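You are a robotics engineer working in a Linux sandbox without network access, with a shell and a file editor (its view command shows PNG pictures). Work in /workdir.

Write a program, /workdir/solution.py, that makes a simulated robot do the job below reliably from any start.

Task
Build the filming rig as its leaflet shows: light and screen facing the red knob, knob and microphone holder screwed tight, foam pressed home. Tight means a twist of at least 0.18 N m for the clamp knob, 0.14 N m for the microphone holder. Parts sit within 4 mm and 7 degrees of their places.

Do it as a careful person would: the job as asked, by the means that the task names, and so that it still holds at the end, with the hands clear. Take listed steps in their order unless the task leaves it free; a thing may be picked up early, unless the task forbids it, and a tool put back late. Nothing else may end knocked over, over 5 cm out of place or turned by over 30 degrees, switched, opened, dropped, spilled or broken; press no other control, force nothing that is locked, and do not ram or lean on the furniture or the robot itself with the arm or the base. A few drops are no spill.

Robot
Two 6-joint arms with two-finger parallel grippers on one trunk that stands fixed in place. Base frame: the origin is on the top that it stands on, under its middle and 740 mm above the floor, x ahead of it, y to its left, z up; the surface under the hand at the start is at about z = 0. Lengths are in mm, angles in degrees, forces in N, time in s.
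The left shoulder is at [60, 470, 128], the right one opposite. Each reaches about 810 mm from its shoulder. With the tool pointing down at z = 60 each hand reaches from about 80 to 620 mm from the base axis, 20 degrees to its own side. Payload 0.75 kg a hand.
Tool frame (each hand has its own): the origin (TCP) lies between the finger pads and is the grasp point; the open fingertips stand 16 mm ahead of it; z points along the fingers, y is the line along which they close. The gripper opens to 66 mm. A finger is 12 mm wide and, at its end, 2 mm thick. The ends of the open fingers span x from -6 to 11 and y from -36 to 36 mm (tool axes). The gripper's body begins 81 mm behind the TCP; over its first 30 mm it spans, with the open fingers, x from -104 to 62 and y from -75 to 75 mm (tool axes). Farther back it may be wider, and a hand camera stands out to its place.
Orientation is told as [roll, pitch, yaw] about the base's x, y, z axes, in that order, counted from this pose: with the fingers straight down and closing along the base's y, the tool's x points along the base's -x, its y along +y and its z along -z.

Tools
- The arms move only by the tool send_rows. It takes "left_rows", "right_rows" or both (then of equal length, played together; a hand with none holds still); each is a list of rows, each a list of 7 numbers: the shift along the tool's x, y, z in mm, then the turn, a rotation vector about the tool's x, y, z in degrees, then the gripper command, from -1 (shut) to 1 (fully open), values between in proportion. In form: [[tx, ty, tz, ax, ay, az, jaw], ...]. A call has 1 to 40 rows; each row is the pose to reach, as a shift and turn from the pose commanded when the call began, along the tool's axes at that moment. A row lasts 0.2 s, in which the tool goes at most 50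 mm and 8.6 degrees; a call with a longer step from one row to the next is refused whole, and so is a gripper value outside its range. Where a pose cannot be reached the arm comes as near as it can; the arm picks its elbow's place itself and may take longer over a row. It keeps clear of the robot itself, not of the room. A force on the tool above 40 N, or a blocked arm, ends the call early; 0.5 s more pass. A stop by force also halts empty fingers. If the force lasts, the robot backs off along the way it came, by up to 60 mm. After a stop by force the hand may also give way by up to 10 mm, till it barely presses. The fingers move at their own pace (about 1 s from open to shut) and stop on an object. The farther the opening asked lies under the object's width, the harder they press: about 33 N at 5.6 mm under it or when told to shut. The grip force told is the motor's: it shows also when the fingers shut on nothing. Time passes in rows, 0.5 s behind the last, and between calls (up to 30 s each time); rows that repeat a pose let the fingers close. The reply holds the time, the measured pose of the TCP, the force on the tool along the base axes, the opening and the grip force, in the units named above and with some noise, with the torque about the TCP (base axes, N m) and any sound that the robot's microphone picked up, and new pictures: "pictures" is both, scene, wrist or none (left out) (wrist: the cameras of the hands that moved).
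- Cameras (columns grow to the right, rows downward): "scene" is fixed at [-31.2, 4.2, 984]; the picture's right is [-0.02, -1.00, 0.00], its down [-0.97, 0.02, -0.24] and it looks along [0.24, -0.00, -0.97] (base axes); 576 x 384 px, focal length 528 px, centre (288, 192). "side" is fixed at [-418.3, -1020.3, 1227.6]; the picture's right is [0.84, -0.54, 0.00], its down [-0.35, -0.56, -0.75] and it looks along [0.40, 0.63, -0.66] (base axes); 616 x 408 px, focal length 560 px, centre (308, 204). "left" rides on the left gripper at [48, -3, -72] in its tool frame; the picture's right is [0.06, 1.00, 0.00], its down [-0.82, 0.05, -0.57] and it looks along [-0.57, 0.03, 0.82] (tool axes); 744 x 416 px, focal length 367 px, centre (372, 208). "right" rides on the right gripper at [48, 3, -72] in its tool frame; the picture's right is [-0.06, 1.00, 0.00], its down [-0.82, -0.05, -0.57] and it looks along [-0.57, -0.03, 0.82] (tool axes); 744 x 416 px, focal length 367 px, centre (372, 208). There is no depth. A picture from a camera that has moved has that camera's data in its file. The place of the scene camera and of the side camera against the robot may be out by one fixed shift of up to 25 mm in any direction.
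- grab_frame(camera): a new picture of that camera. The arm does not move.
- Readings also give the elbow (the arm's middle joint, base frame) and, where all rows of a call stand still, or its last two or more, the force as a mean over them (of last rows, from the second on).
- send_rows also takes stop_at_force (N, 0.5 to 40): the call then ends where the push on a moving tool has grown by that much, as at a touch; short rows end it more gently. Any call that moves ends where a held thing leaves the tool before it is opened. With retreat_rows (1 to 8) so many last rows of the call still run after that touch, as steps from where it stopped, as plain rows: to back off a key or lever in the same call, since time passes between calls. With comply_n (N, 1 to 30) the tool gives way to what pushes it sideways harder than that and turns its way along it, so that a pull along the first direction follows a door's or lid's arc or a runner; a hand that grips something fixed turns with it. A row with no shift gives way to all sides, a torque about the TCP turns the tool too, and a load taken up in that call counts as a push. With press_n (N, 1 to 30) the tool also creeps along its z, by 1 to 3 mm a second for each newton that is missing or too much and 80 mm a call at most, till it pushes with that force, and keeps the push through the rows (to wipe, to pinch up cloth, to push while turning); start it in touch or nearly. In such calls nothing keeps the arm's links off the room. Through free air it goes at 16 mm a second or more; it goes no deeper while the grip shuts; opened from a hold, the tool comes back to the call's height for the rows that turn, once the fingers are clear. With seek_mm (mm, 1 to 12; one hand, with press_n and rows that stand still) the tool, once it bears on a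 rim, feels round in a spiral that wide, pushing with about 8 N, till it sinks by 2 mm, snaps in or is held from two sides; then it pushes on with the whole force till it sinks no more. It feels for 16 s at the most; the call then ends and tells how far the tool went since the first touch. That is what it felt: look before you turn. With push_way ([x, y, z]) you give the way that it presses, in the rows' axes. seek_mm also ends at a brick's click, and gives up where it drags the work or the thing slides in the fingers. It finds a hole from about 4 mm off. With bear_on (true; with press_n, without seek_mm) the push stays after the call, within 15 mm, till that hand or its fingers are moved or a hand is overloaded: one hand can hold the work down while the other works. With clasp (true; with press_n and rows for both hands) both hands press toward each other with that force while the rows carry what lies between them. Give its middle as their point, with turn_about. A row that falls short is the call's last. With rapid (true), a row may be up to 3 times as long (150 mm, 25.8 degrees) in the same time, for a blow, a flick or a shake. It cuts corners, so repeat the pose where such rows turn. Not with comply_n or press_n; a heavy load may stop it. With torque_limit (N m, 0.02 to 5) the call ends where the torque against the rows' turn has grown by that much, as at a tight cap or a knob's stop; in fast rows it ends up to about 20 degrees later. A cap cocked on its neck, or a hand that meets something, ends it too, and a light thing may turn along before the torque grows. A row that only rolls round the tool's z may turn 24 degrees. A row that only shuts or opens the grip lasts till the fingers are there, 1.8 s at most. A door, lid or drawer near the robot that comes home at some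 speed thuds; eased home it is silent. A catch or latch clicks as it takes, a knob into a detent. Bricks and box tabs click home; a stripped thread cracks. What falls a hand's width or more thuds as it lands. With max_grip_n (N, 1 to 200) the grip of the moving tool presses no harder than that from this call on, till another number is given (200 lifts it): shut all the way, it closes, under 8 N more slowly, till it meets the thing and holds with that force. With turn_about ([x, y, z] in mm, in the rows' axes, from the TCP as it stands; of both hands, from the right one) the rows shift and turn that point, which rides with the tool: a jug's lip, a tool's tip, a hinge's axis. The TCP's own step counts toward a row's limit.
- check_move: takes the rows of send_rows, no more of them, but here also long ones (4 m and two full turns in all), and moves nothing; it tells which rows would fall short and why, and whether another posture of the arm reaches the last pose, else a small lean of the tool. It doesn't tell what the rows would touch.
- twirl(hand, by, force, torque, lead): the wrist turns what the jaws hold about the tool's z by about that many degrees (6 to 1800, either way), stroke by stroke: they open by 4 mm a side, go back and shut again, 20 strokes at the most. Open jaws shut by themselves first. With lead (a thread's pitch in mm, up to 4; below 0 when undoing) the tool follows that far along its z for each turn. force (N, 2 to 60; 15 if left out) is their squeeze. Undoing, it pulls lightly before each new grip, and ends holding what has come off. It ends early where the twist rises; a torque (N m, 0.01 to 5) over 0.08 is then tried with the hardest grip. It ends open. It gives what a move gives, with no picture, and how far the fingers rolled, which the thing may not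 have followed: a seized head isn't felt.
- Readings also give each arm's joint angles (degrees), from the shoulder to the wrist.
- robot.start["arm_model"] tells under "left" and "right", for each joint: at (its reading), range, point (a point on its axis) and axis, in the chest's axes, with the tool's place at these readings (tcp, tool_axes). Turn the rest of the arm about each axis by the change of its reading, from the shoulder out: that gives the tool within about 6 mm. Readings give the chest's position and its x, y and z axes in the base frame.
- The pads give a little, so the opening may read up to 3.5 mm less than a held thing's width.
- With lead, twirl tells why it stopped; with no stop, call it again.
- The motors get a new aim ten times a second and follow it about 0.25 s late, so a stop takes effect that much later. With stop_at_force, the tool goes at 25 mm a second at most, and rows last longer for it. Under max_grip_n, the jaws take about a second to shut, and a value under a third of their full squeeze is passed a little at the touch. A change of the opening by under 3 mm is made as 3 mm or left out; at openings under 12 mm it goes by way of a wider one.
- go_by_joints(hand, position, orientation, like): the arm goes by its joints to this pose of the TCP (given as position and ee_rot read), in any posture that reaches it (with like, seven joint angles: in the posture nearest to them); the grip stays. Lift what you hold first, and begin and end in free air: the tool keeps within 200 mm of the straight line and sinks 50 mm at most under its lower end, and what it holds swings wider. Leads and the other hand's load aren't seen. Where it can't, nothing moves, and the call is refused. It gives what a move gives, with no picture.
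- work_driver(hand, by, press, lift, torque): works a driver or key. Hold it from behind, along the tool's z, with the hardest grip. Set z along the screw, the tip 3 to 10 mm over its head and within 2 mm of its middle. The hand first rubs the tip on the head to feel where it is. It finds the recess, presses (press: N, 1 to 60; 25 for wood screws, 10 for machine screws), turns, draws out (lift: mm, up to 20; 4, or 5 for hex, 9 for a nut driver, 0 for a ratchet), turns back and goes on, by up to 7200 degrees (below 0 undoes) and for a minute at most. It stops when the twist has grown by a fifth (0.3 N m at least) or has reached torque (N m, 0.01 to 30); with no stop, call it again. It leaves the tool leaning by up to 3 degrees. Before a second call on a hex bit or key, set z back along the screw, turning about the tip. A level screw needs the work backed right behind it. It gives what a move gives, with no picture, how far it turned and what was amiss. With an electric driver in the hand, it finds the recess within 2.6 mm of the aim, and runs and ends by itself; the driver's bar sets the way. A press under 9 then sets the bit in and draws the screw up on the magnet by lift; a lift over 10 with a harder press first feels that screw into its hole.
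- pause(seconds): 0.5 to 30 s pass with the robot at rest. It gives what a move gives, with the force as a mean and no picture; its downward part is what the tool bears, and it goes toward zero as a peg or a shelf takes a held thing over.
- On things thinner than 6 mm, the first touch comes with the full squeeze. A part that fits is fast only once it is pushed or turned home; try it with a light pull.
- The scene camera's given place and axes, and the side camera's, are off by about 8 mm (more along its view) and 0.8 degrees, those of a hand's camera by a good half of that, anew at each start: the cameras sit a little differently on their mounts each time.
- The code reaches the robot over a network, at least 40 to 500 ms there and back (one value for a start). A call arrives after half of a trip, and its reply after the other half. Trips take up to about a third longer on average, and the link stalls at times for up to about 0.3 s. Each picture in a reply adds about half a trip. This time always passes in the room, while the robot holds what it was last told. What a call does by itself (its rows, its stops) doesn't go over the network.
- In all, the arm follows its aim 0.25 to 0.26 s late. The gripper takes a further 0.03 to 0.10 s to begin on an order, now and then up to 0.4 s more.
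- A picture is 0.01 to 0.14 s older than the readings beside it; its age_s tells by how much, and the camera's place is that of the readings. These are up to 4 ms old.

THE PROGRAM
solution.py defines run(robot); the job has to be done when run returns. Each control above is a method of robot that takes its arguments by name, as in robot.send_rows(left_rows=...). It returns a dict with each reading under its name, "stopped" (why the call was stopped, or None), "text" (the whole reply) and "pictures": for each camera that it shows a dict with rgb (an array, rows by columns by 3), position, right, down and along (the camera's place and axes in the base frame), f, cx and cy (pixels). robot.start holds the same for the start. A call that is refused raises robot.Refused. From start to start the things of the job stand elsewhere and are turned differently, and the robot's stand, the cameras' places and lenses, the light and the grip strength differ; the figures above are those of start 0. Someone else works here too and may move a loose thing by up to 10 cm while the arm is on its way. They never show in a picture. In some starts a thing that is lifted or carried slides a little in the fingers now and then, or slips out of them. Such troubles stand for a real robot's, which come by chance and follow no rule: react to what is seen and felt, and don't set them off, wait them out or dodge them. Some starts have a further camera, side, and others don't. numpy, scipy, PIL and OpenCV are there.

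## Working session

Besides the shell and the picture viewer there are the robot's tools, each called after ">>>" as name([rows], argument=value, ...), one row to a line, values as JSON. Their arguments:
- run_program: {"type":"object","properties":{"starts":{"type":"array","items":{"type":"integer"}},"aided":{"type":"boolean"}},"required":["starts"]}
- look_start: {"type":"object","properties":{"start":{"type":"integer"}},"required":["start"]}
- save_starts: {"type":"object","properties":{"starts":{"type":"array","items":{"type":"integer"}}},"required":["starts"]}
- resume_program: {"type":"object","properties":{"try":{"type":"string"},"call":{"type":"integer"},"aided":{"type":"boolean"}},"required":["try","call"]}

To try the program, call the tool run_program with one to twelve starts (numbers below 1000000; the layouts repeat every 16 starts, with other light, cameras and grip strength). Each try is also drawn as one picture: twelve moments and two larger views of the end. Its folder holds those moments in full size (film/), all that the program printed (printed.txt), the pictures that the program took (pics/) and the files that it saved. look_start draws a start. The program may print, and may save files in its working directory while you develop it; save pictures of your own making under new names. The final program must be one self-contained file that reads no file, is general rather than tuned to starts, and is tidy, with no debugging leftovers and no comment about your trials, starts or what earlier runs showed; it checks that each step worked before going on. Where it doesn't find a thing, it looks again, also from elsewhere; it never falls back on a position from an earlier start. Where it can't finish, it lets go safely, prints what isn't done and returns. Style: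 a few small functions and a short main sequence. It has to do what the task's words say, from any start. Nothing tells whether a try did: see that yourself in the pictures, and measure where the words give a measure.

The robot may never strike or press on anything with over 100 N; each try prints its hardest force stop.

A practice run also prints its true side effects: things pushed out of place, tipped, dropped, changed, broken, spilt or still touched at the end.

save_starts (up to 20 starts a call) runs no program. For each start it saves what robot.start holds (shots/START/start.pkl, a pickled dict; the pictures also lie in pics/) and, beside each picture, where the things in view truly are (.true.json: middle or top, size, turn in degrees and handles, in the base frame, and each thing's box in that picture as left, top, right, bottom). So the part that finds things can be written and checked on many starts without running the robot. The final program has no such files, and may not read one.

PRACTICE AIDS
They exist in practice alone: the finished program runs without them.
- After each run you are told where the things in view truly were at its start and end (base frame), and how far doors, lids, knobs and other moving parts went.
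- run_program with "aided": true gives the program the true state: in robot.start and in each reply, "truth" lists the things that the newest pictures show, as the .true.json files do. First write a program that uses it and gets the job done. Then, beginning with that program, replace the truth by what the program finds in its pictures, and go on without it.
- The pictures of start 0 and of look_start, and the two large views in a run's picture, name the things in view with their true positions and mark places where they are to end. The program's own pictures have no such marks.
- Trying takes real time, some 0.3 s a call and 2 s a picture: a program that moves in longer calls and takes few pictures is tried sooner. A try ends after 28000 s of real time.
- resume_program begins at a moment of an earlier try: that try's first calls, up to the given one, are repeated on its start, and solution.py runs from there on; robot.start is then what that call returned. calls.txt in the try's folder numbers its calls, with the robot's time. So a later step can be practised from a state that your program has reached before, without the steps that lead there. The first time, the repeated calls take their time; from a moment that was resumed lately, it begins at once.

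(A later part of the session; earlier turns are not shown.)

```bash
cd /workdir && cat src/a_geometry.py src/b_models.py src/c_arm.py
```

```text
"""Builds the filming rig: cradle, knob, holder, post, ring light, phone, microphone, foam.

Lengths are in mm and angles in degrees; a pose is a 4 x 4 matrix. The edges of simple solid models are
fitted to the pictures, and one Kalman filter keeps the poses of the parts and the errors of arms and cameras.
"""
import collections
import functools
import itertools

import cv2
import numpy as np
from scipy.spatial import ConvexHull
from scipy.spatial.distance import cdist
from scipy.spatial.transform import Rotation

X, Y, Z = np.eye(3)
norm = np.linalg.norm


# ---------------------------------------------------------------- poses

def first(row):
    return row[0]


def unit(v):
    return v / np.maximum(norm(v, axis=-1, keepdims=True), 1e-9)


def shift(x, y=None, z=None):
    T = np.eye(4)
    T[:3, 3] = x if y is None else (x, y, z)
    return T


def turn(vector):
    T = np.eye(4)
    T[:3, :3] = cv2.Rodrigues(np.radians(vector))[0]
    return T


def twist(v):
    """The pose given by three shifts and a rotation vector."""
    T = turn(v[3:])
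    T[:3, 3] = v[:3]
    return T


def rotvec(T):
    return Rotation.from_matrix(T[..., :3, :3]).as_rotvec(degrees=True)


def untwist(T):
    return np.concatenate([T[..., :3, 3], rotvec(T)], -1)


def inv(T):
    out = np.eye(4)
    out[:3, :3] = T[:3, :3].T
    out[:3, 3] = -T[:3, 3] @ T[:3, :3]
    return out


def apply(T, points):
    """Moves points by one pose, or by each pose of a stack."""
    if T.ndim > 2:
        return points @ T[:, :3, :3].transpose(0, 2, 1) + T[:, None, :3, 3]
    return np.asarray(points, float) @ T[:3, :3].T + T[:3, 3]


def adjoint(T):
    """Tells a small twist, given in the axes of T, in the outer axes."""
    A = np.kron(np.eye(2), T[:3, :3])
    A[:3, 3:] = np.radians(np.cross(T[:3, 3], T[:3, :3].T).T)
    return A


def wrap(angle, period=360):
    return (angle + period / 2) % period - period / 2


def heading(v):
    return np.degrees(np.arctan2(v[..., 1], v[..., 0]))


def angle_between(a, b):
    return np.degrees(np.arccos(np.clip(unit(a) @ unit(b), -1, 1)))


def aligning(a, b):
    """The shortest turn that takes direction a to direction b."""
    return turn(unit(np.cross(a, b)) * angle_between(a, b))


# ---------------------------------------------------------------- solids

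def slab(origin, way, low, high):
    """Where rays enter and leave the space between two planes."""
    way = np.where(np.abs(way) < 1e-9, 1e-9, way)
    a, b = (low - origin) / way, (high - origin) / way
    return np.minimum(a, b), np.maximum(a, b)


def barrel(origin, way, radius):
    """Where rays enter and leave an endless cylinder about z."""
    a = (way[:, :2] ** 2).sum(1) + 1e-12
    b = (origin[:, :2] * way[:, :2]).sum(1)
    disc = b * b - a * ((origin[:, :2] ** 2).sum(1) - radius ** 2)
    root = np.sqrt(np.maximum(disc, 0))
    return np.where(disc > 0, (-b - root) / a, 9.0), np.where(disc > 0, (root - b) / a, -9.0)


def along(a, b, step):
    """Points on a straight edge, with its direction."""
    n = int(np.clip(norm(b - a) / step + 0.37, 1, 150))
    return a + np.outer((np.arange(n) + 0.5) / n, b - a), np.tile(unit(b - a), (n, 1))


class Box:
    """A block with rounded or sharp edges, perhaps with a square hole down through it."""

    def __init__(self, x, y, z, rounding=0.0, wall=0.0):
        self.low, self.high = np.array([x, y, z], float).T
        self.rounding, self.wall = rounding, wall
        self.middle = (self.low + self.high) / 2

    def edges(self, eye, step):
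        """Yields points, directions and the way out of the outline (zero on creases)."""
        ends = self.low + self.rounding, self.high - self.rounding
        for k, si, sj in itertools.product(range(3), (0, 1), (0, 1)):
            i, j = (k + 1) % 3, (k + 2) % 3
            a, b = ends[0].copy(), ends[1].copy()
            a[i] = b[i] = ends[si][i]
            a[j] = b[j] = ends[sj][j]
            facing = int((eye[i] > a[i]) == si) + int((eye[j] > a[j]) == sj)
            if facing == 1 or (facing == 2 and not self.rounding):
                points, ways = along(a, b, step)
                out = unit(np.cross(b - a, a - eye))
                out *= np.sign(out @ (a - self.middle)) * (facing == 1)
                yield points + out * self.rounding, ways, np.tile(out, (len(points), 1))
        if self.wall:
            (x0, y0), (x1, y1) = self.low[:2] + self.wall, self.high[:2] - self.wall
            mouth = np.array([[x, y, self.high[2]] for x, y in ((x0, y0), (x1, y0), (x1, y1), (x0, y1))])
            for a, b in zip(mouth, np.roll(mouth, 1, 0)):
                points, ways = along(a, b, step)
                yield points, ways, 0 * ways

    def hides(self, points, eye, skin):
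        grow = skin - 0.45 * self.rounding
        near, far = slab(points, eye - points, self.low - grow, self.high + grow)
        return np.maximum(near.max(1), 0) < np.minimum(far.min(1), 1)

    def distance(self, points):
        d = np.abs(points - self.middle) - (self.high - self.low) / 2
        return norm(np.maximum(d, 0), axis=1) + np.minimum(d.max(1), 0)


class Round:
    """A solid of revolution, given as (radius, height) pairs; rims lists the circles that show as edges."""

    def __init__(self, profile, rims=None, bore=0.0):
        self.profile, self.bore = np.array(profile, float), bore
        self.rims = profile if rims is None else rims
        self.middle = Z * self.profile[:, 1].mean()

    def edges(self, eye, step):
        for radius, z in self.rims:
            a = np.linspace(0, 2 * np.pi, int(np.clip(6.3 * radius / step + 0.37, 8, 160)), endpoint=False)
            spokes = np.c_[np.cos(a), np.sin(a), 0 * a]
            points, ways = spokes * radius + Z * z, np.cross(Z, spokes)
            out = unit(np.cross(ways, points - eye))
            behind = [self.pierced(points + s * 0.7 * out, eye, 0.0, -1) for s in (-1, 1)]
            out *= (behind[0] * 1.0 - behind[1])[:, None]
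            yield points, ways, out
        for (r0, z0), (r1, z1) in zip(self.profile, self.profile[1:]):
            slope = (r1 - r0) / (z1 - z0)
            cosine = (r0 + slope * (eye[2] - z0)) / (norm(eye[:2]) + 1e-9)
            for side in (-1, 1) if abs(cosine) < 1 else ():
                a = np.arctan2(eye[1], eye[0]) + side * np.arccos(cosine)
                spoke = np.array([np.cos(a), np.sin(a), 0])
                points, ways = along(spoke * r0 + Z * z0, spoke * r1 + Z * z1, step)
                yield points, ways, np.tile(unit(spoke - slope * Z), (len(ways), 1))

    def pierced(self, points, eye, skin, start):
        way, hit = eye - points, np.zeros(len(points), bool)
        for (r0, z0), (r1, z1) in zip(self.profile, self.profile[1:]):
            near, far = slab(points[:, 2], way[:, 2], z0 - skin, z1 + skin)
            a, b = barrel(points, way, min(r0, r1) + skin)
            near, far = np.maximum(np.maximum(near, a), start), np.minimum(np.minimum(far, b), 1)
            through = False
            if self.bore:
                a, b = barrel(points, way, self.bore - skin)
                through = (a <= near) & (far <= b)
            hit |= (near < far) & ~np.asarray(through)
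        return hit

    def hides(self, points, eye, skin):
        return self.pierced(points, eye, skin, 0)

    def distance(self, points):
        (z0, z1), r = self.profile[[0, -1], 1], norm(points[:, :2], axis=1)
        outside = r - np.interp(points[:, 2], self.profile[:, 1], self.profile[:, 0])
        d = np.c_[np.maximum(outside, self.bore - r), np.abs(points[:, 2] - (z0 + z1) / 2) - (z1 - z0) / 2]
        return norm(np.maximum(d, 0), axis=1) + np.minimum(d.max(1), 0)


class Dome(Round):
    """The upper half of a squashed ball."""

    def __init__(self, radius, foot, top):
        a = np.radians([0, 25, 45, 65, 88])
        super().__init__(np.c_[radius * np.cos(a), foot + (top - foot) * np.sin(a)], [])
        self.scale, self.foot = np.array([radius, radius, top - foot]), Z * foot

    def edges(self, eye, step):
        e = (eye - self.foot) / self.scale
        u = unit(np.cross(e, [0.3, 0.2, 1.0]))
        v = unit(np.cross(e, u))
        a = np.linspace(0, 2 * np.pi, int(np.clip(6 * self.scale[0] / step + 0.37, 8, 160)), endpoint=False)[:, None]
        ball = e / (e @ e) + np.sqrt(max(1 - 1 / (e @ e), 0)) * (u * np.cos(a) + v * np.sin(a))
        up = ball[:, 2] > 0
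        ways = unit((v * np.cos(a) - u * np.sin(a)) * self.scale)
        yield (ball * self.scale + self.foot)[up], ways[up], unit(ball / self.scale)[up]


class Placed:
    """A solid moved to a pose."""

    def __init__(self, solid, T):
        self.solid, self.T, self.back, self.middle = solid, T, inv(T), apply(T, solid.middle)

    def edges(self, eye, step):
        for points, ways, out in self.solid.edges(apply(self.back, eye), step):
            yield apply(self.T, points), ways @ self.back[:3, :3], out @ self.back[:3, :3]

    def hides(self, points, eye, skin):
        return self.solid.hides(apply(self.back, points), apply(self.back, eye), skin)

    def distance(self, points):
        return self.solid.distance(apply(self.back, points))


class Hull:
    """A convex solid round some corners; lines lists the edges that show well."""

    def __init__(self, corners, lines=()):
        self.planes, self.lines, self.middle = ConvexHull(corners).equations, lines, np.mean(corners, 0)

    def edges(self, eye, step):
        for a, b in self.lines:
            points, ways = along(a, b, step)
            out = unit(np.cross(b - a, a - eye))
            yield points, ways, np.tile(out * np.sign(out @ (a - self.middle)), (len(points), 1))

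    def hides(self, points, eye, skin):
        rate = (eye - points) @ self.planes[:, :3].T + 1e-12
        crossing = (skin - self.planes[:, 3] - points @ self.planes[:, :3].T) / rate
        return np.where(rate < 0, crossing, 0).max(1) < np.where(rate > 0, crossing, 1).min(1)


class Balls:
    """A rough solid made of balls, given as rows of centre and radius."""

    def __init__(self, rows):
        self.centres, self.radii = rows[:, :3], rows[:, 3]

    def hides(self, points, eye, skin):
        to = self.centres - eye
        nearest = np.clip(unit(points - eye) @ to.T, 0, norm(points - eye, axis=1)[:, None])
        square = (to ** 2).sum(1) - 2 * nearest * (unit(points - eye) @ to.T) + nearest ** 2
        return ((square < (self.radii + skin) ** 2) & (norm(to, axis=1) > self.radii + 40)).any(1)

    def distance(self, points):
        return (cdist(points, self.centres) - self.radii).min(1)


def rod(a, b, radius, count):
    """A row of balls."""
    return np.c_[np.linspace(a, b, count), np.full(count, radius)]


# ---------------------------------------------------------------- the things and the robot's body

def square(half, x=0, y=0):
    return (x - half, x + half), (y - half, y + half)


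DECK = 15.3
SOLIDS = {
    "base": [Box((-125, 125), (-80, 80), (0, DECK), 3.5),
             Box(*square(12.4, -30, 48), (DECK, 43.6), wall=2.5),
             Placed(Round([(3, DECK), (3, 33.3)]), shift(-30, -52, 0)),
             Placed(Round([(3, DECK), (3, 25.3)]), shift(92, 0, 0)),
             Box((-59, -56), (-55, 5), (DECK, 18)),
             Box((-4, -1), (-55, 5), (DECK, 18))],
    "board": [Box(*square(95), (0, 12), 2),
              Box(*square(14, 50, -65), (12, 34)),
              Box((-40, 40), (5.2, 13), (12, 27)),
              Box((-40, 40), (-13, -5.2), (12, 27)),
              Box(*square(8, 0, 65), (12, 40)),
              Placed(Round([(14.5, 12), (14.5, 34)], [(14.5, 12), (14.5, 34), (10.5, 34)]), shift(-45, -62, 0))],
    "leaflet": [Box((-210, 210), (0, 3), (0, 305), 1)],
    "cradle": [Box((-25, 25), (-16.5, 61.7), (0, 5.5)),
               Box((-25, 25), (42.2, 46), (5, 19.3)),
               Box((-25, 25), (57.5, 61.7), (5, 34)),
               Round([(3.55, 0), (3.55, 5.5)])],
    "knob": [Round([(8.8, 0), (8.8, 15)]),
             Round([(13.5, 15), (13.5, 26)], [(13.5, 15), (13.5, 26), (3, 26)])],
    "holder": [Round([(11.75, 0), (11.75, 41.3)], [(11.75, 0), (3, 0)]),
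               Round([(14.5, 41.3), (14.5, 64)], [(14.5, 41.3), (14.5, 64), (10.5, 62.5)], 10.9)],
    "post": [Box(*square(8), (0, 95))],
    "ring": [Placed(Round([(72.5, -10), (72.5, 10)], [(r, y) for r in (72.5, 49.6) for y in (-10, -6, 10)], 49.6),
                    shift(0, 0, 98) @ turn(X * -90)),
             Box(*square(11.9), (0, 28))],
    "phone": [Box((-72, 72), (-4.5, 4.5), (0, 70), 3.3)],
    "microphone": [Round([(10, 0), (10, 60)], [(10, 0)]),
                   Round([(17, 60), (17, 63)]),
                   Round([(13, 63), (13, 76)], [(13, 63)]),
                   Dome(13, 76, 89)],
    "foam": [Round([(21, 0), (21, 25.5)], [(21, 0)]), Dome(21, 25.5, 42)],
}

STORED = {"post": shift(50, -65, 12), "ring": shift(0, 65, 18), "phone": shift(0, 0, 12)}

# The ways a thing may rest, usual ones first: its tilt as a rotation vector, and the turn after which it looks alike.
RESTS = {
    "base": [(0 * X, 360)],
    "board": [(0 * X, 360)],
    "leaflet": [(-30.3 * X, 360)],
    "cradle": [(0 * X, 360), (-90 * X, 360), (90 * Y, 360), (-90 * Y, 360), (159 * X, 360)],
    "knob": [(0 * X, 1), (180 * Y, 1), (72.6 * Y, 360), (90 * Y, 360)],
    "holder": [(86 * Y, 360), (0 * X, 1), (180 * Y, 1)],
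    "post": [(90 * Y, 180), (0 * X, 90)],
    "ring": [(90 * X, 360), (-90 * X, 360), (0 * X, 360)],
    "phone": [(90 * X, 180)],
    "microphone": [(0 * X, 1), (83.3 * Y, 360)],
    "foam": [(0 * X, 1), (90 * Y, 360)],
}

# Colours against the table's, as ranges of log(red / green), log(blue / green) and log(brightness).
METAL, BLACK = ((-0.25, -0.04), (0.06, 0.35), (-0.9, 1)), ((-0.4, 0.3), (-0.4, 0.45), (-4, -0.9))
MIRRORED = ((-0.2, 0.05), (-0.08, 0.2), (-1.2, -0.35))
COLOURS = {
    "base": [((-0.22, -0.07), (0.15, 0.32), (-1, -0.03))],
    "board": [((0.08, 0.32), (-0.27, 0.06), (-1.2, -0.1))],
    "leaflet": [((-0.2, -0.04), (0.05, 0.21), (-0.7, 0.4))],
    "cradle": [((-0.18, -0.02), (0.05, 0.25), (-0.15, 1))],
    "knob": [((0.4, 2), (-0.3, 0.3), (-2, 0.3))],
    "holder": [METAL, MIRRORED],
    "post": [METAL, MIRRORED],
    "ring": [METAL, BLACK],
    "phone": [((0.14, 0.4), (0.15, 0.4), (-0.8, 0.5)), METAL, BLACK],
    "microphone": [METAL, BLACK],
    "foam": [((-1.2, -0.3), (0.4, 1.2), (-2, 0.3))],
}

FINGER = np.array([[8.6, 0, 15.4], [-1.2, 0, 15.5], [8.6, 1.85, 15.4], [-1.2, 1.85, 15.5],
                   [19, 5.1, -36], [-19.8, 5.1, -36], [19, 24.5, -36], [-19.8, 24.5, -36]])
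KNUCKLE = np.array(list(itertools.product((-25, 25), (5, 28), (-38, -81))), float)
FINGER_BALLS = np.vstack([rod(a, b, 0.5, 11) for a, b in zip(FINGER[:4], FINGER[4:])]
                         + [rod((x, 16, -44), (x, 16, -60), 12.5, 2) for x in (-13, 13)])
HAND_BALLS = np.vstack([rod((x, -64, -82), (x, 64, -82), 13, 9) for x in (-15, 15)]
                       + [rod((-5, 0, -112), (0, 0, -200), 33, 4), rod((36, 0, -80), (53, 0, -79), 10, 2)]
                       + [rod((-88, y, -105), (-62, y, -115), 21, 2) for y in (-9, 9)])
STAND = np.vstack([rod((0, 0, 5), (0, 0, 20), 58, 2), rod((0, 0, 70), (-110, 0, 620), 36, 20)]
                  + [rod((60, y, -30), (60, y, 30), r, n) for y in (-470, 470) for r, n in ((115, 1), (85, 2))])


def finger_solids(gap):
    solids = []
    for side in (1, -1):
        c, knuckle = [(corners + Y * gap / 2) * [1, side, 1] for corners in (FINGER, KNUCKLE)]
        solids += [Hull(c, [(c[0], c[1]), (c[1], c[5]), (c[2], 0.2 * c[2] + 0.8 * c[6])]), Hull(knuckle)]
    return solids


def finger_balls(gap):
    return np.vstack([(FINGER_BALLS + [0, gap / 2, 0, 0]) * [1, side, 1, 1] for side in (1, -1)])


# ---------------------------------------------------------------- arms

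SIDE = {"left": 1, "right": -1}
UPPER_ARM, UPPER_BEND, FOREARM, TOOL = 305.89, 11.225, 300.0, 199.75
JOINT_RANGE = np.array([[-170, -95, 28, -160, 16, -168], [170, 66, 165, 160, 121, 168]])
FRICTION = np.array([0.25, 0.9, 0.45, 0.2, 0.2, 0.2])
SAG = np.array([0, -0.5, 0, 0, -0.1, 0])
WIDEST = 66.0


def forward(q):
    """Tool poses and elbow places, from the shoulder, for joint angles (one set or many)."""
    waist, upper, fore = np.radians([q[..., 0], q[..., 1] + UPPER_BEND, q[..., 1] + q[..., 2]])

    def link(lean):
        return np.stack([np.sin(lean) * np.cos(waist), np.sin(lean) * np.sin(waist), np.cos(lean)], -1)

    T = np.zeros(q.shape[:-1] + (4, 4)) + np.eye(4)
    T[..., :3, :3] = (Rotation.from_euler("ZY", np.stack([waist, fore], -1)).as_matrix()
                      @ Rotation.from_euler("ZYZ", q[..., 3:], degrees=True).as_matrix())
    T[..., :3, 3] = UPPER_ARM * link(upper) + FOREARM * link(fore) + TOOL * T[..., :3, 2]
    return T, UPPER_ARM * link(upper)


def backward(T):
    """The joint angles for tool poses, whatever their range; a pose too far off stretches the arm."""
    wrist = T[..., :3, 3] - TOOL * T[..., :3, 2]
    bend = np.arccos(np.clip(((wrist ** 2).sum(-1) - UPPER_ARM ** 2 - FOREARM ** 2) / (2 * UPPER_ARM * FOREARM), -1, 1))
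    upper = (np.arctan2(norm(wrist[..., :2], axis=-1), wrist[..., 2])
             - np.arctan2(FOREARM * np.sin(bend), UPPER_ARM + FOREARM * np.cos(bend)))
    waist = np.arctan2(wrist[..., 1], wrist[..., 0])
    M = Rotation.from_euler("ZY", np.stack([waist, upper + bend], -1)).inv().as_matrix() @ T[..., :3, :3]
    angles = [waist, upper, bend, np.arctan2(M[..., 1, 2], M[..., 0, 2]), np.arccos(np.clip(M[..., 2, 2], -1, 1)),
              np.arctan2(M[..., 2, 1], -M[..., 2, 0])]
    return np.degrees(np.stack(angles, -1)) + [0, -UPPER_BEND, UPPER_BEND, 0, 0, 0]


def spare_range(q):
    """How many degrees are left to the nearest end of a joint's range."""
    return np.minimum(q - JOINT_RANGE[0], JOINT_RANGE[1] - q).min(-1)


def resample(path, step):
    """Joint angles along a path, with the way gone so far (a degree of the tool's turn counts as 5.5 mm)."""
    dense = np.vstack([np.linspace(a, b, 30) for a, b in zip(path, path[1:])])
    T = forward(dense)[0]
    moves = untwist(np.linalg.inv(T[:-1]) @ T[1:])
    gone = np.r_[0, np.cumsum(np.maximum(norm(moves[:, :3], axis=1), 5.5 * norm(moves[:, 3:], axis=1)) + 1e-9)]
    marks = np.linspace(0, gone[-1], int(gone[-1] / step) + 2)
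    return np.array([np.interp(marks, gone, joint) for joint in dense.T]).T


class Arm:
    """One arm as its motors read it: q are the joint angles, aim is what they were last told."""

    def __init__(self, robot, name):
        self.robot, self.name = robot, name
        self.shoulder = shift(60, 470 * SIDE[name], 128)
        self.read(robot.start)
        self.aim, self.opening = self.q + SAG, self.gap

    def read(self, reply):
        """Takes the readings of a reply; joint angles and tool pose are blended, as both are rounded."""
        self.reply, flip = reply, -SIDE[self.name]
        mine = {key[len(self.name) + 1:]: value for key, value in reply.items() if key.startswith(self.name)}
        self.gap, self.force, self.torque = mine["finger_gap"], np.array(mine["contact_force"]), mine["torque"]
        q = np.delete(mine["joint angles"], 2) * [flip, 1, 1, flip, 1, flip]
        roll, pitch, yaw = mine["ee_rot"]
        told = shift(mine["position"]) @ turn(Z * yaw) @ turn(Y * pitch) @ turn(X * roll) @ turn(Y * 180)
        back, weight = inv(forward(q)[0]), np.repeat([0.4, 0.6], 3)
        J = (untwist(back @ forward(q + 0.01 * np.eye(6))[0]) * weight).T / 0.01
        self.q = q + np.linalg.solve(J.T @ J + np.eye(6), J.T @ (untwist(back @ inv(self.shoulder) @ told) * weight))

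    def take(self, reply):
        """Reads the reply to a move. The aim can't lie farther from the joints than their friction allows."""
        self.read(reply)
        self.aim = np.clip(self.aim, self.q + SAG - 2 * FRICTION, self.q + SAG + 2 * FRICTION)
        return reply

    def send(self, aims, **options):
        """Plays joint aims as rows."""
        steps = untwist(inv(forward(self.aim)[0]) @ forward(np.array(aims))[0])
        rows = np.c_[steps, np.full(len(steps), np.clip(2 * self.opening / WIDEST - 1, -1, 1))]
        reply = self.robot.send_rows(**{self.name + "_rows": rows.tolist()}, **options)
        self.aim = np.array(aims[-1])
        return self.take(reply)

    def grip(self, opening, **options):
        self.opening = opening
        return self.send([self.aim] * 2, **options)

    def follow(self, path, speed=32, **options):
        """Goes along a path of joint angles, easing in and out and leading each joint by its friction."""
        fine = resample([self.q, *path], speed / 6)
        last = len(fine) - 1
        ramp = [k for k in (1, 3, 7) if k < last]
        marks = sorted({*ramp, *range(7, last - 7, 6), *(last - k for k in ramp), last})
        aims = fine[marks] + SAG + FRICTION * np.tanh((fine[marks] - fine[np.array(marks) - 1]) * 800 / speed)
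        for first in range(0, len(aims), 40):
            if self.send(aims[first:first + 40], **options)["stopped"]:
                return False
        return True
```

```bash
cd /workdir && cat src/d_belief.py
```

```text
# ---------------------------------------------------------------- what is known about where things are

class Belief:
    """A Kalman filter over a tree of frames: error holds a correction on trial, cov its covariance."""

    def __init__(self):
        self.frames, self.error, self.cov = [], np.zeros(0), np.zeros((0, 0))

    def add(self, frame, spread):
        self.frames.append(frame)
        self.error, self.cov = np.pad(self.error, (0, 6)), np.pad(self.cov, (0, 6))
        self.cov[-6:, -6:] = np.diag(np.square(spread))
        return slice(len(self.error) - 6, len(self.error))

    def accept(self):
        for frame in self.frames:
            frame.accept()
        self.error[:] = 0


class Frame:
    """A pose relative to a parent frame, with six error terms in the filter."""

    def __init__(self, belief, parent, local, spread=(0,) * 6):
        self.belief, self.parent, self.local = belief, parent, local
        self.terms = belief.add(self, spread)

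    def step(self):
        return self.local @ twist(self.belief.error[self.terms])

    def accept(self):
        self.local = self.step()

    def own_effect(self):
        return np.eye(6)

    def pose(self):
        return self.parent.pose() @ self.step() if self.parent else self.step()

    def family(self):
        """Itself and all that rides on it."""
        return [self] + [kin for frame in self.belief.frames if frame.parent is self for kin in frame.family()]

    def effect(self):
        """How each error term of the filter moves this frame, in its own axes."""
        A = adjoint(inv(self.step())) @ self.parent.effect() if self.parent else np.zeros((6, len(self.belief.error)))
        A[:, self.terms] = self.own_effect()
        return A

    def effect_against(self, other):
        return self.effect() - adjoint(inv(self.pose()) @ other.pose()) @ other.effect()

    def loosen(self, spread, about=None):
        """Adds doubt along and round the axes of a pose (by default its own)."""
        B = (np.eye(6) if about is None else adjoint(inv(self.pose()) @ about)) * spread
        self.belief.cov[self.terms, self.terms] += B @ B.T

    def attach(self, parent):
        """From now on it rides with another frame."""
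        F = np.eye(len(self.belief.error))
        F[self.terms] = self.effect_against(parent)
        self.belief.cov = F @ self.belief.cov @ F.T
        self.parent, self.local = parent, inv(parent.pose()) @ self.pose()

    def put(self, parent, local, spread, about=None):
        """Forgets what was known of it and starts anew."""
        self.parent, self.local = parent, local
        self.belief.cov[self.terms], self.belief.cov[:, self.terms] = 0, 0
        self.loosen(spread, about)

    def tell(self, rows, misses, spread):
        """Takes in that this frame's twist in its parent, times rows, equals misses."""
        cov = self.belief.cov
        A = np.zeros((len(rows), len(cov)))
        A[:, self.terms] = rows
        gain = cov @ A.T @ np.linalg.inv(A @ cov @ A.T + np.diag(np.square(spread)))
        self.belief.error[:] = gain @ misses
        self.belief.cov = cov - gain @ A @ cov
        self.belief.accept()


class Thing(Frame):
    """A part of the rig or another thing on the table; without a parent, its place isn't known."""

    def __init__(self, belief, name):
        super().__init__(belief, None, np.eye(4))
        self.name, self.solids = name, SOLIDS[name]
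        self.skin = np.vstack([points for solid in self.solids for eye in ([900, 0, 0], [0, 900, 0], [40, 40, 900])
                               for points, _, _ in solid.edges(np.array(eye, float), 12)])
        self.skin = np.unique(self.skin.round(1), axis=0)
        self.middle = (self.skin.min(0) + self.skin.max(0)) / 2
        self.radius = norm(self.skin - self.middle, axis=1).max() + 5


    def centre(self):
        return apply(self.pose(), self.middle)


class Camera(Frame):
    def __init__(self, name, *frame):
        super().__init__(*frame)
        self.name = name


class Hand(Frame):
    """The true tool frame of an arm: its error terms are the offsets of the joints' readings."""

    def __init__(self, table, arm):
        self.arm, self.name, self.offsets, self.seen_at = arm, arm.name, np.zeros(6), arm.q
        mount = Frame(table.belief, table, arm.shoulder, (6, 6, 1.5, 0.1, 0.1, 0))
        super().__init__(table.belief, mount, None, (0.8, 0.6, 0.6, 2, 1.8, 1.8))
        eye = shift(48, -3 * SIDE[arm.name], -72) @ turn(Z * (90 - 3.44 * SIDE[arm.name])) @ turn(X * -35.1)
        self.camera = Camera(arm.name, table.belief, self, eye, (3, 3, 7, 0.3, 0.3, 0.3))

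    @property
    def solids(self):
        return finger_solids(self.arm.gap)

    def step(self):
        return forward(self.arm.q + self.offsets + self.belief.error[self.terms])[0]

    def accept(self):
        self.offsets = self.offsets + self.belief.error[self.terms]

    def own_effect(self):
        q = self.arm.q + self.offsets
        return untwist(inv(forward(q)[0]) @ forward(q + 0.01 * np.eye(6))[0]).T / 0.01

    def age(self):
        """The offsets wander a little as the posture changes."""
        self.loosen(np.array([1, 1, 1, 2, 2, 2]) * 0.004 * np.sqrt(np.abs(self.arm.q - self.seen_at).max()))
        self.seen_at = self.arm.q

    def pose_at(self, q):
        return self.parent.pose() @ forward(q + self.offsets)[0]

    def joints_for(self, T):
        return backward(inv(self.parent.pose()) @ T) - self.offsets

    def balls(self, q, gap):
        """Centres (for each set of joint angles) and radii of the balls that make up fingers, hand and arm."""
        T, elbow = forward(np.atleast_2d(q) + self.offsets)
        own = np.vstack([finger_balls(gap), HAND_BALLS])
        wrist, share = T[:, :3, 3] - TOOL * T[:, :3, 2], np.linspace(0.15, 1, 7)[:, None]
        centres = np.hstack([apply(T, own[:, :3]), wrist[:, None] + share * (elbow - wrist)[:, None],
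                             share[2:] * elbow[:, None]])
        return apply(self.parent.pose(), centres), np.r_[own[:, 3], np.full(12, 36)]

    def body(self, q=None, gap=None):
        centres, radii = self.balls(self.arm.q if q is None else q, self.arm.gap if gap is None else gap)
        return Balls(np.c_[centres[0], radii])


# ---------------------------------------------------------------- fitting outlines to pictures

WAYS = 8


class Picture:
    """A picture and its edges; robot lists the parts of the robot that may hide something in it."""

    def __init__(self, shot, camera, robot):
        self.robot, self.q = robot, camera.parent.arm.q if camera.name in SIDE else None
        self.camera, self.f, self.middle = camera, shot["f"], np.array([shot["cx"], shot["cy"]]) - 0.5
        self.rgb = shot["rgb"].astype(np.float32)
        self.size = np.array(self.rgb.shape[1::-1])

    def pose(self):
        """Where the camera was, by all that is known now."""
        return self.camera.pose() if self.q is None else self.camera.parent.pose_at(self.q) @ self.camera.local

    def project(self, points):
        return points[..., :2] / np.maximum(points[..., 2:], 1) * self.f + self.middle

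    def holds(self, points, border=4):
        uv = self.project(points)
        return (points[..., 2] > 20) & np.all((uv > border) & (uv < self.size - 1 - border), -1)

    def normals(self, points, ways):
        return unit(self.project(points + 0.1 * ways) - self.project(points))[..., ::-1] * [1, -1]

    def pixels(self, uv):
        at = np.clip(uv + 0.5, 0, self.size - 1).astype(int)
        return at[..., 1], at[..., 0]

    def sample(self, uv):
        uv = uv.astype(np.float32)
        return cv2.remap(self.rgb, uv[..., 0], uv[..., 1], cv2.INTER_LINEAR, borderMode=cv2.BORDER_REPLICATE)

    def nearest_edges(self, uv, normals, reach):
        """Along each normal, the offset of the likeliest edge and how clear it is (0 to 1)."""
        s = np.arange(-reach - 1, reach + 1.1, 0.5)
        line = uv[:, None] + normals[:, None] * s[:, None]
        profile = sum(self.sample(line + k * normals[:, None, ::-1] * [1, -1]) for k in (-1.5, 0, 1.5)) / 3
        slope = norm(profile[:, 2:] - profile[:, :-2], axis=2)
        before, here, after, s = slope[:, :-2], slope[:, 1:-1], slope[:, 2:], s[2:-2]
        strength = here / (0.03 * norm(profile[:, 2:-2], axis=2) + 2)
        peak = (here >= before) & (here > after) & (strength > 0.6)
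        best = np.arange(len(uv)), (peak * np.minimum(strength, 4) ** 1.5 * np.exp(-2 * (s / reach) ** 2)).argmax(1)
        offset = s + 0.25 * (before - after) / np.minimum(before - 2 * here + after, -1e-6)
        return offset[best] * peak[best], np.minimum(strength[best] / 1.6, 1) * peak[best]

    def edge_distances(self):
        """For faint and for clear edges, and for each direction, every pixel's distance to such an edge."""
        smooth = np.log(cv2.GaussianBlur(self.rgb, (0, 0), 0.9) + 38)
        gx, gy = [(cv2.Sobel(smooth, -1, k, 1 - k) * 1000).astype(np.int16) for k in (1, 0)]
        doubled = ((gx + 1j * gy) ** 2).sum(2)
        way = np.angle(doubled) / (2 * np.pi) * WAYS
        maps = np.empty((WAYS,) + way.shape + (2,), np.uint8)
        for level, least in enumerate((130, 350)):
            edges = cv2.Canny(gx, gy, 0.7 * least, least, L2gradient=True) > 0
            for k in range(WAYS):
                others = ~(edges & (np.abs(wrap(way - k, WAYS)) < 0.95))
                maps[k, ..., level] = np.minimum(cv2.distanceTransform(others.astype(np.uint8), cv2.DIST_L2, 3) + 0.4, 255)
        return maps

    def closeness(self, uv, normals, slack):
        """How near (0 to 1) each pixel lies to an edge of the same direction."""
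        way = np.round(heading(normals) / 180 * WAYS).astype(int) % WAYS
        return np.clip(1.15 - self.edge_distances[(way, *self.pixels(uv))] / np.float32(slack), 0, 1).mean(-1)


def in_sight(picture, points, blockers):
    """Which points (camera axes) show. Each blocker is: solids, their pose, a margin and a radius round that pose."""
    seen, rays = picture.holds(points), unit(points)
    for solids, pose, margin, radius in blockers:
        near = pose[:3, 3] @ pose[:3, 3] - (rays @ pose[:3, 3]) ** 2 < radius ** 2
        back = inv(pose)
        for solid in solids:
            open_to = near & seen
            if open_to.any():
                seen[open_to] = ~solid.hides(apply(back, points[open_to]), back[:3, 3], margin)
    return seen


def outline(picture, solids, T, blockers, spacing=4.0):
    """The edge points of solids at pose T (camera axes) that are in sight: places, directions and ways out."""
    eye = inv(T)[:3, 3]
    pieces = [piece for solid in solids
              for piece in solid.edges(eye, max(norm(eye - solid.middle), 60) / picture.f * spacing)]
    edge = np.stack([np.vstack(column) for column in zip(*pieces)])
    return edge[:, in_sight(picture, apply(T, edge[0]), [(solids, T, -0.15, np.inf), *blockers])]


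def pixel_rates(picture, T, points):
    """How the points' pixels move as the frame T that carries them is twisted."""
    p = apply(T, points)
    by_place = np.concatenate([np.zeros((len(p), 2, 2)) + np.eye(2), -p[:, :2, None] / p[:, 2:, None]], 2)
    by_shift = by_place * (picture.f / p[:, 2:, None]) @ T[:3, :3]
    return np.concatenate([by_shift, np.radians(np.cross(points[:, None], by_shift))], 2)


def rough_twist(picture, T, edge, doubt):
    """Searches the doubt about a pose for the twist that lays the outline best on the picture's edges."""
    points, ways, _ = edge[:, ::len(edge[0]) // 160 + 1]
    sizes, axes = np.linalg.eigh(doubt)
    root = axes * np.sqrt(np.maximum(sizes, 0))
    rates = pixel_rates(picture, T, points).reshape(-1, 6) @ root
    _, spreads, modes = np.linalg.svd(rates / np.sqrt(len(points)), full_matrices=False)
    uv, normals = picture.project(apply(T, points)), picture.normals(apply(T, points), ways @ T[:3, :3].T)
    random, best, width = np.random.default_rng(0), np.zeros((1, 6)), 1.5 * spreads[0]
    while width > 1.5:
        tries = best[random.integers(len(best), size=1500)]
        tries = np.vstack([best, tries + random.normal(size=tries.shape) * np.minimum(width / (spreads + 1e-6), 1.3)
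                           * (spreads > 0.15 * width)])
        width /= 2
        moved = uv + (tries @ modes @ rates.T).reshape(len(tries), -1, 2)
        score = picture.closeness(moved, normals, max(0.8 * width, 2.5)).mean(1) - 0.004 * (tries ** 2).sum(1)
        best = tries[np.argsort(-score)[:40]]
    return root @ (best[0] @ modes)


def fit(picture, thing, blockers, least=0.5):
    """Lays a thing's outline on a picture and, if at least that share of it lies on edges, tells the filter.

    Returns the share, or None where too little of the thing is in sight.
    """
    belief, camera = thing.belief, picture.camera
    T = inv(camera.pose()) @ thing.pose()
    edge = outline(picture, thing.solids, T, blockers)
    if len(edge[0]) < 14:
        return None
    A = thing.effect_against(camera)
    doubt = A @ belief.cov @ A.T
    floor = np.diag(np.square([0.06 + 0.0006 * norm(T[:3, 3])] * 3 + [0.06] * 3))
    ray = inv(T)[:3, 3] - edge[0].mean(0)
    floor[:3, :3] += np.outer(ray, ray) * 0.01 / (edge[0].var(0).sum() + 25)
    rough = rough_twist(picture, T, edge, doubt)
    belief.error[:] = belief.cov @ A.T @ np.linalg.solve(doubt + floor, rough)
    leeway = np.zeros(6)
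    for reach in (5, 4, 3, 2, 2):
        A = thing.effect_against(camera)
        doubt, moved = A @ belief.cov @ A.T + floor, A @ belief.error + leeway
        T = inv(camera.pose()) @ thing.pose() @ twist(leeway)
        if reach == 3 or (reach == 5 and rough.any()):
            edge = outline(picture, thing.solids, T, blockers)
            if len(edge[0]) < 14:
                belief.error[:] = 0
                return None
        points = apply(T, edge[0])
        normals = picture.normals(points, edge[1] @ T[:3, :3].T)
        offsets, clear = picture.nearest_edges(picture.project(points), normals, reach)
        J = np.einsum("ni,nij->nj", normals, pixel_rates(picture, T, edge[0]))
        left = offsets
        for _ in range(4):
            weight = clear / (1 + (3 * left / reach) ** 2) ** 2 * min(1.0, 12 / np.sqrt(len(J)))
            H = J.T @ (J * weight[:, None])
            pull = np.linalg.solve(np.eye(6) + H @ doubt, J.T @ (weight * offsets) + H @ moved)
            left = offsets - J @ (doubt @ pull - moved)
        belief.error[:], leeway = belief.cov @ A.T @ pull, floor @ pull
    share = np.average(clear * (np.abs(left) < 1.2), weights=0.4 + 0.6 * edge[2].any(1))
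    surprise = pull @ doubt @ pull
    note(picture, thing, points, clear * (np.abs(left) < 1.2), share, surprise)  # DEV
    share -= max(surprise - 25, 0) / 100
    if share >= least:
        gain = belief.cov @ A.T
        shrink = gain @ np.linalg.solve(np.eye(6) + H @ doubt, H) @ gain.T
        belief.cov = belief.cov - (shrink + shrink.T) / 2
        belief.accept()
    belief.error[:] = 0
    return share


def camera_pose(shot):
    T = shift(shot["position"])
    T[:3, :3] = Rotation.from_matrix(np.transpose([shot["right"], shot["down"], shot["along"]])).as_matrix()
    return T


class Scene:
    """The robot and the things on its table."""

    def __init__(self, robot):
        self.robot, belief = robot, Belief()
        self.table = Frame(belief, None, np.eye(4))
        self.hands = [Hand(self.table, Arm(robot, name)) for name in SIDE]
        self.cameras = [Camera(name, belief, self.table, camera_pose(shot), (14, 14, 18, 0.8, 0.8, 0.8))
                        for name, shot in robot.start["pictures"].items() if name not in SIDE]
        self.things = {name: Thing(belief, name) for name in SOLIDS}

    def known(self):
        return [frame for frame in self.table.family() if isinstance(frame, Thing)]

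    def other(self, hand):
        return self.hands[hand is self.hands[0]]

    def blockers(self, picture, *apart):
        """All that may hide something in a picture."""
        back = inv(picture.pose())
        return picture.robot + [(thing.solids, back @ thing.pose(), -0.4, thing.radius + norm(thing.middle))
                                for thing in self.known() if thing not in apart]

    def take(self, camera):
        back = inv(camera.pose())
        robot = [([Balls(STAND)], back, 0.0, np.inf)]
        for hand in self.hands:
            hand.age()
            robot.append((hand.solids, back @ hand.pose(), 1.0, 110))
            if camera is not hand.camera:
                robot.append(([hand.body()], back, 3.0, np.inf))
        return Picture(self.robot.grab_frame(camera=camera.name)["pictures"][camera.name], camera, robot)

    def study(self, picture, things=None):
        """Fits the known things to a picture; tells for each one in sight how well it matched."""
        shares = {thing: fit(picture, thing, self.blockers(picture, thing)) for thing in things or self.known()}
        return {thing: share for thing, share in shares.items() if share is not None}

    def look(self, camera, things=None):
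        return self.study(self.take(camera), things)
```

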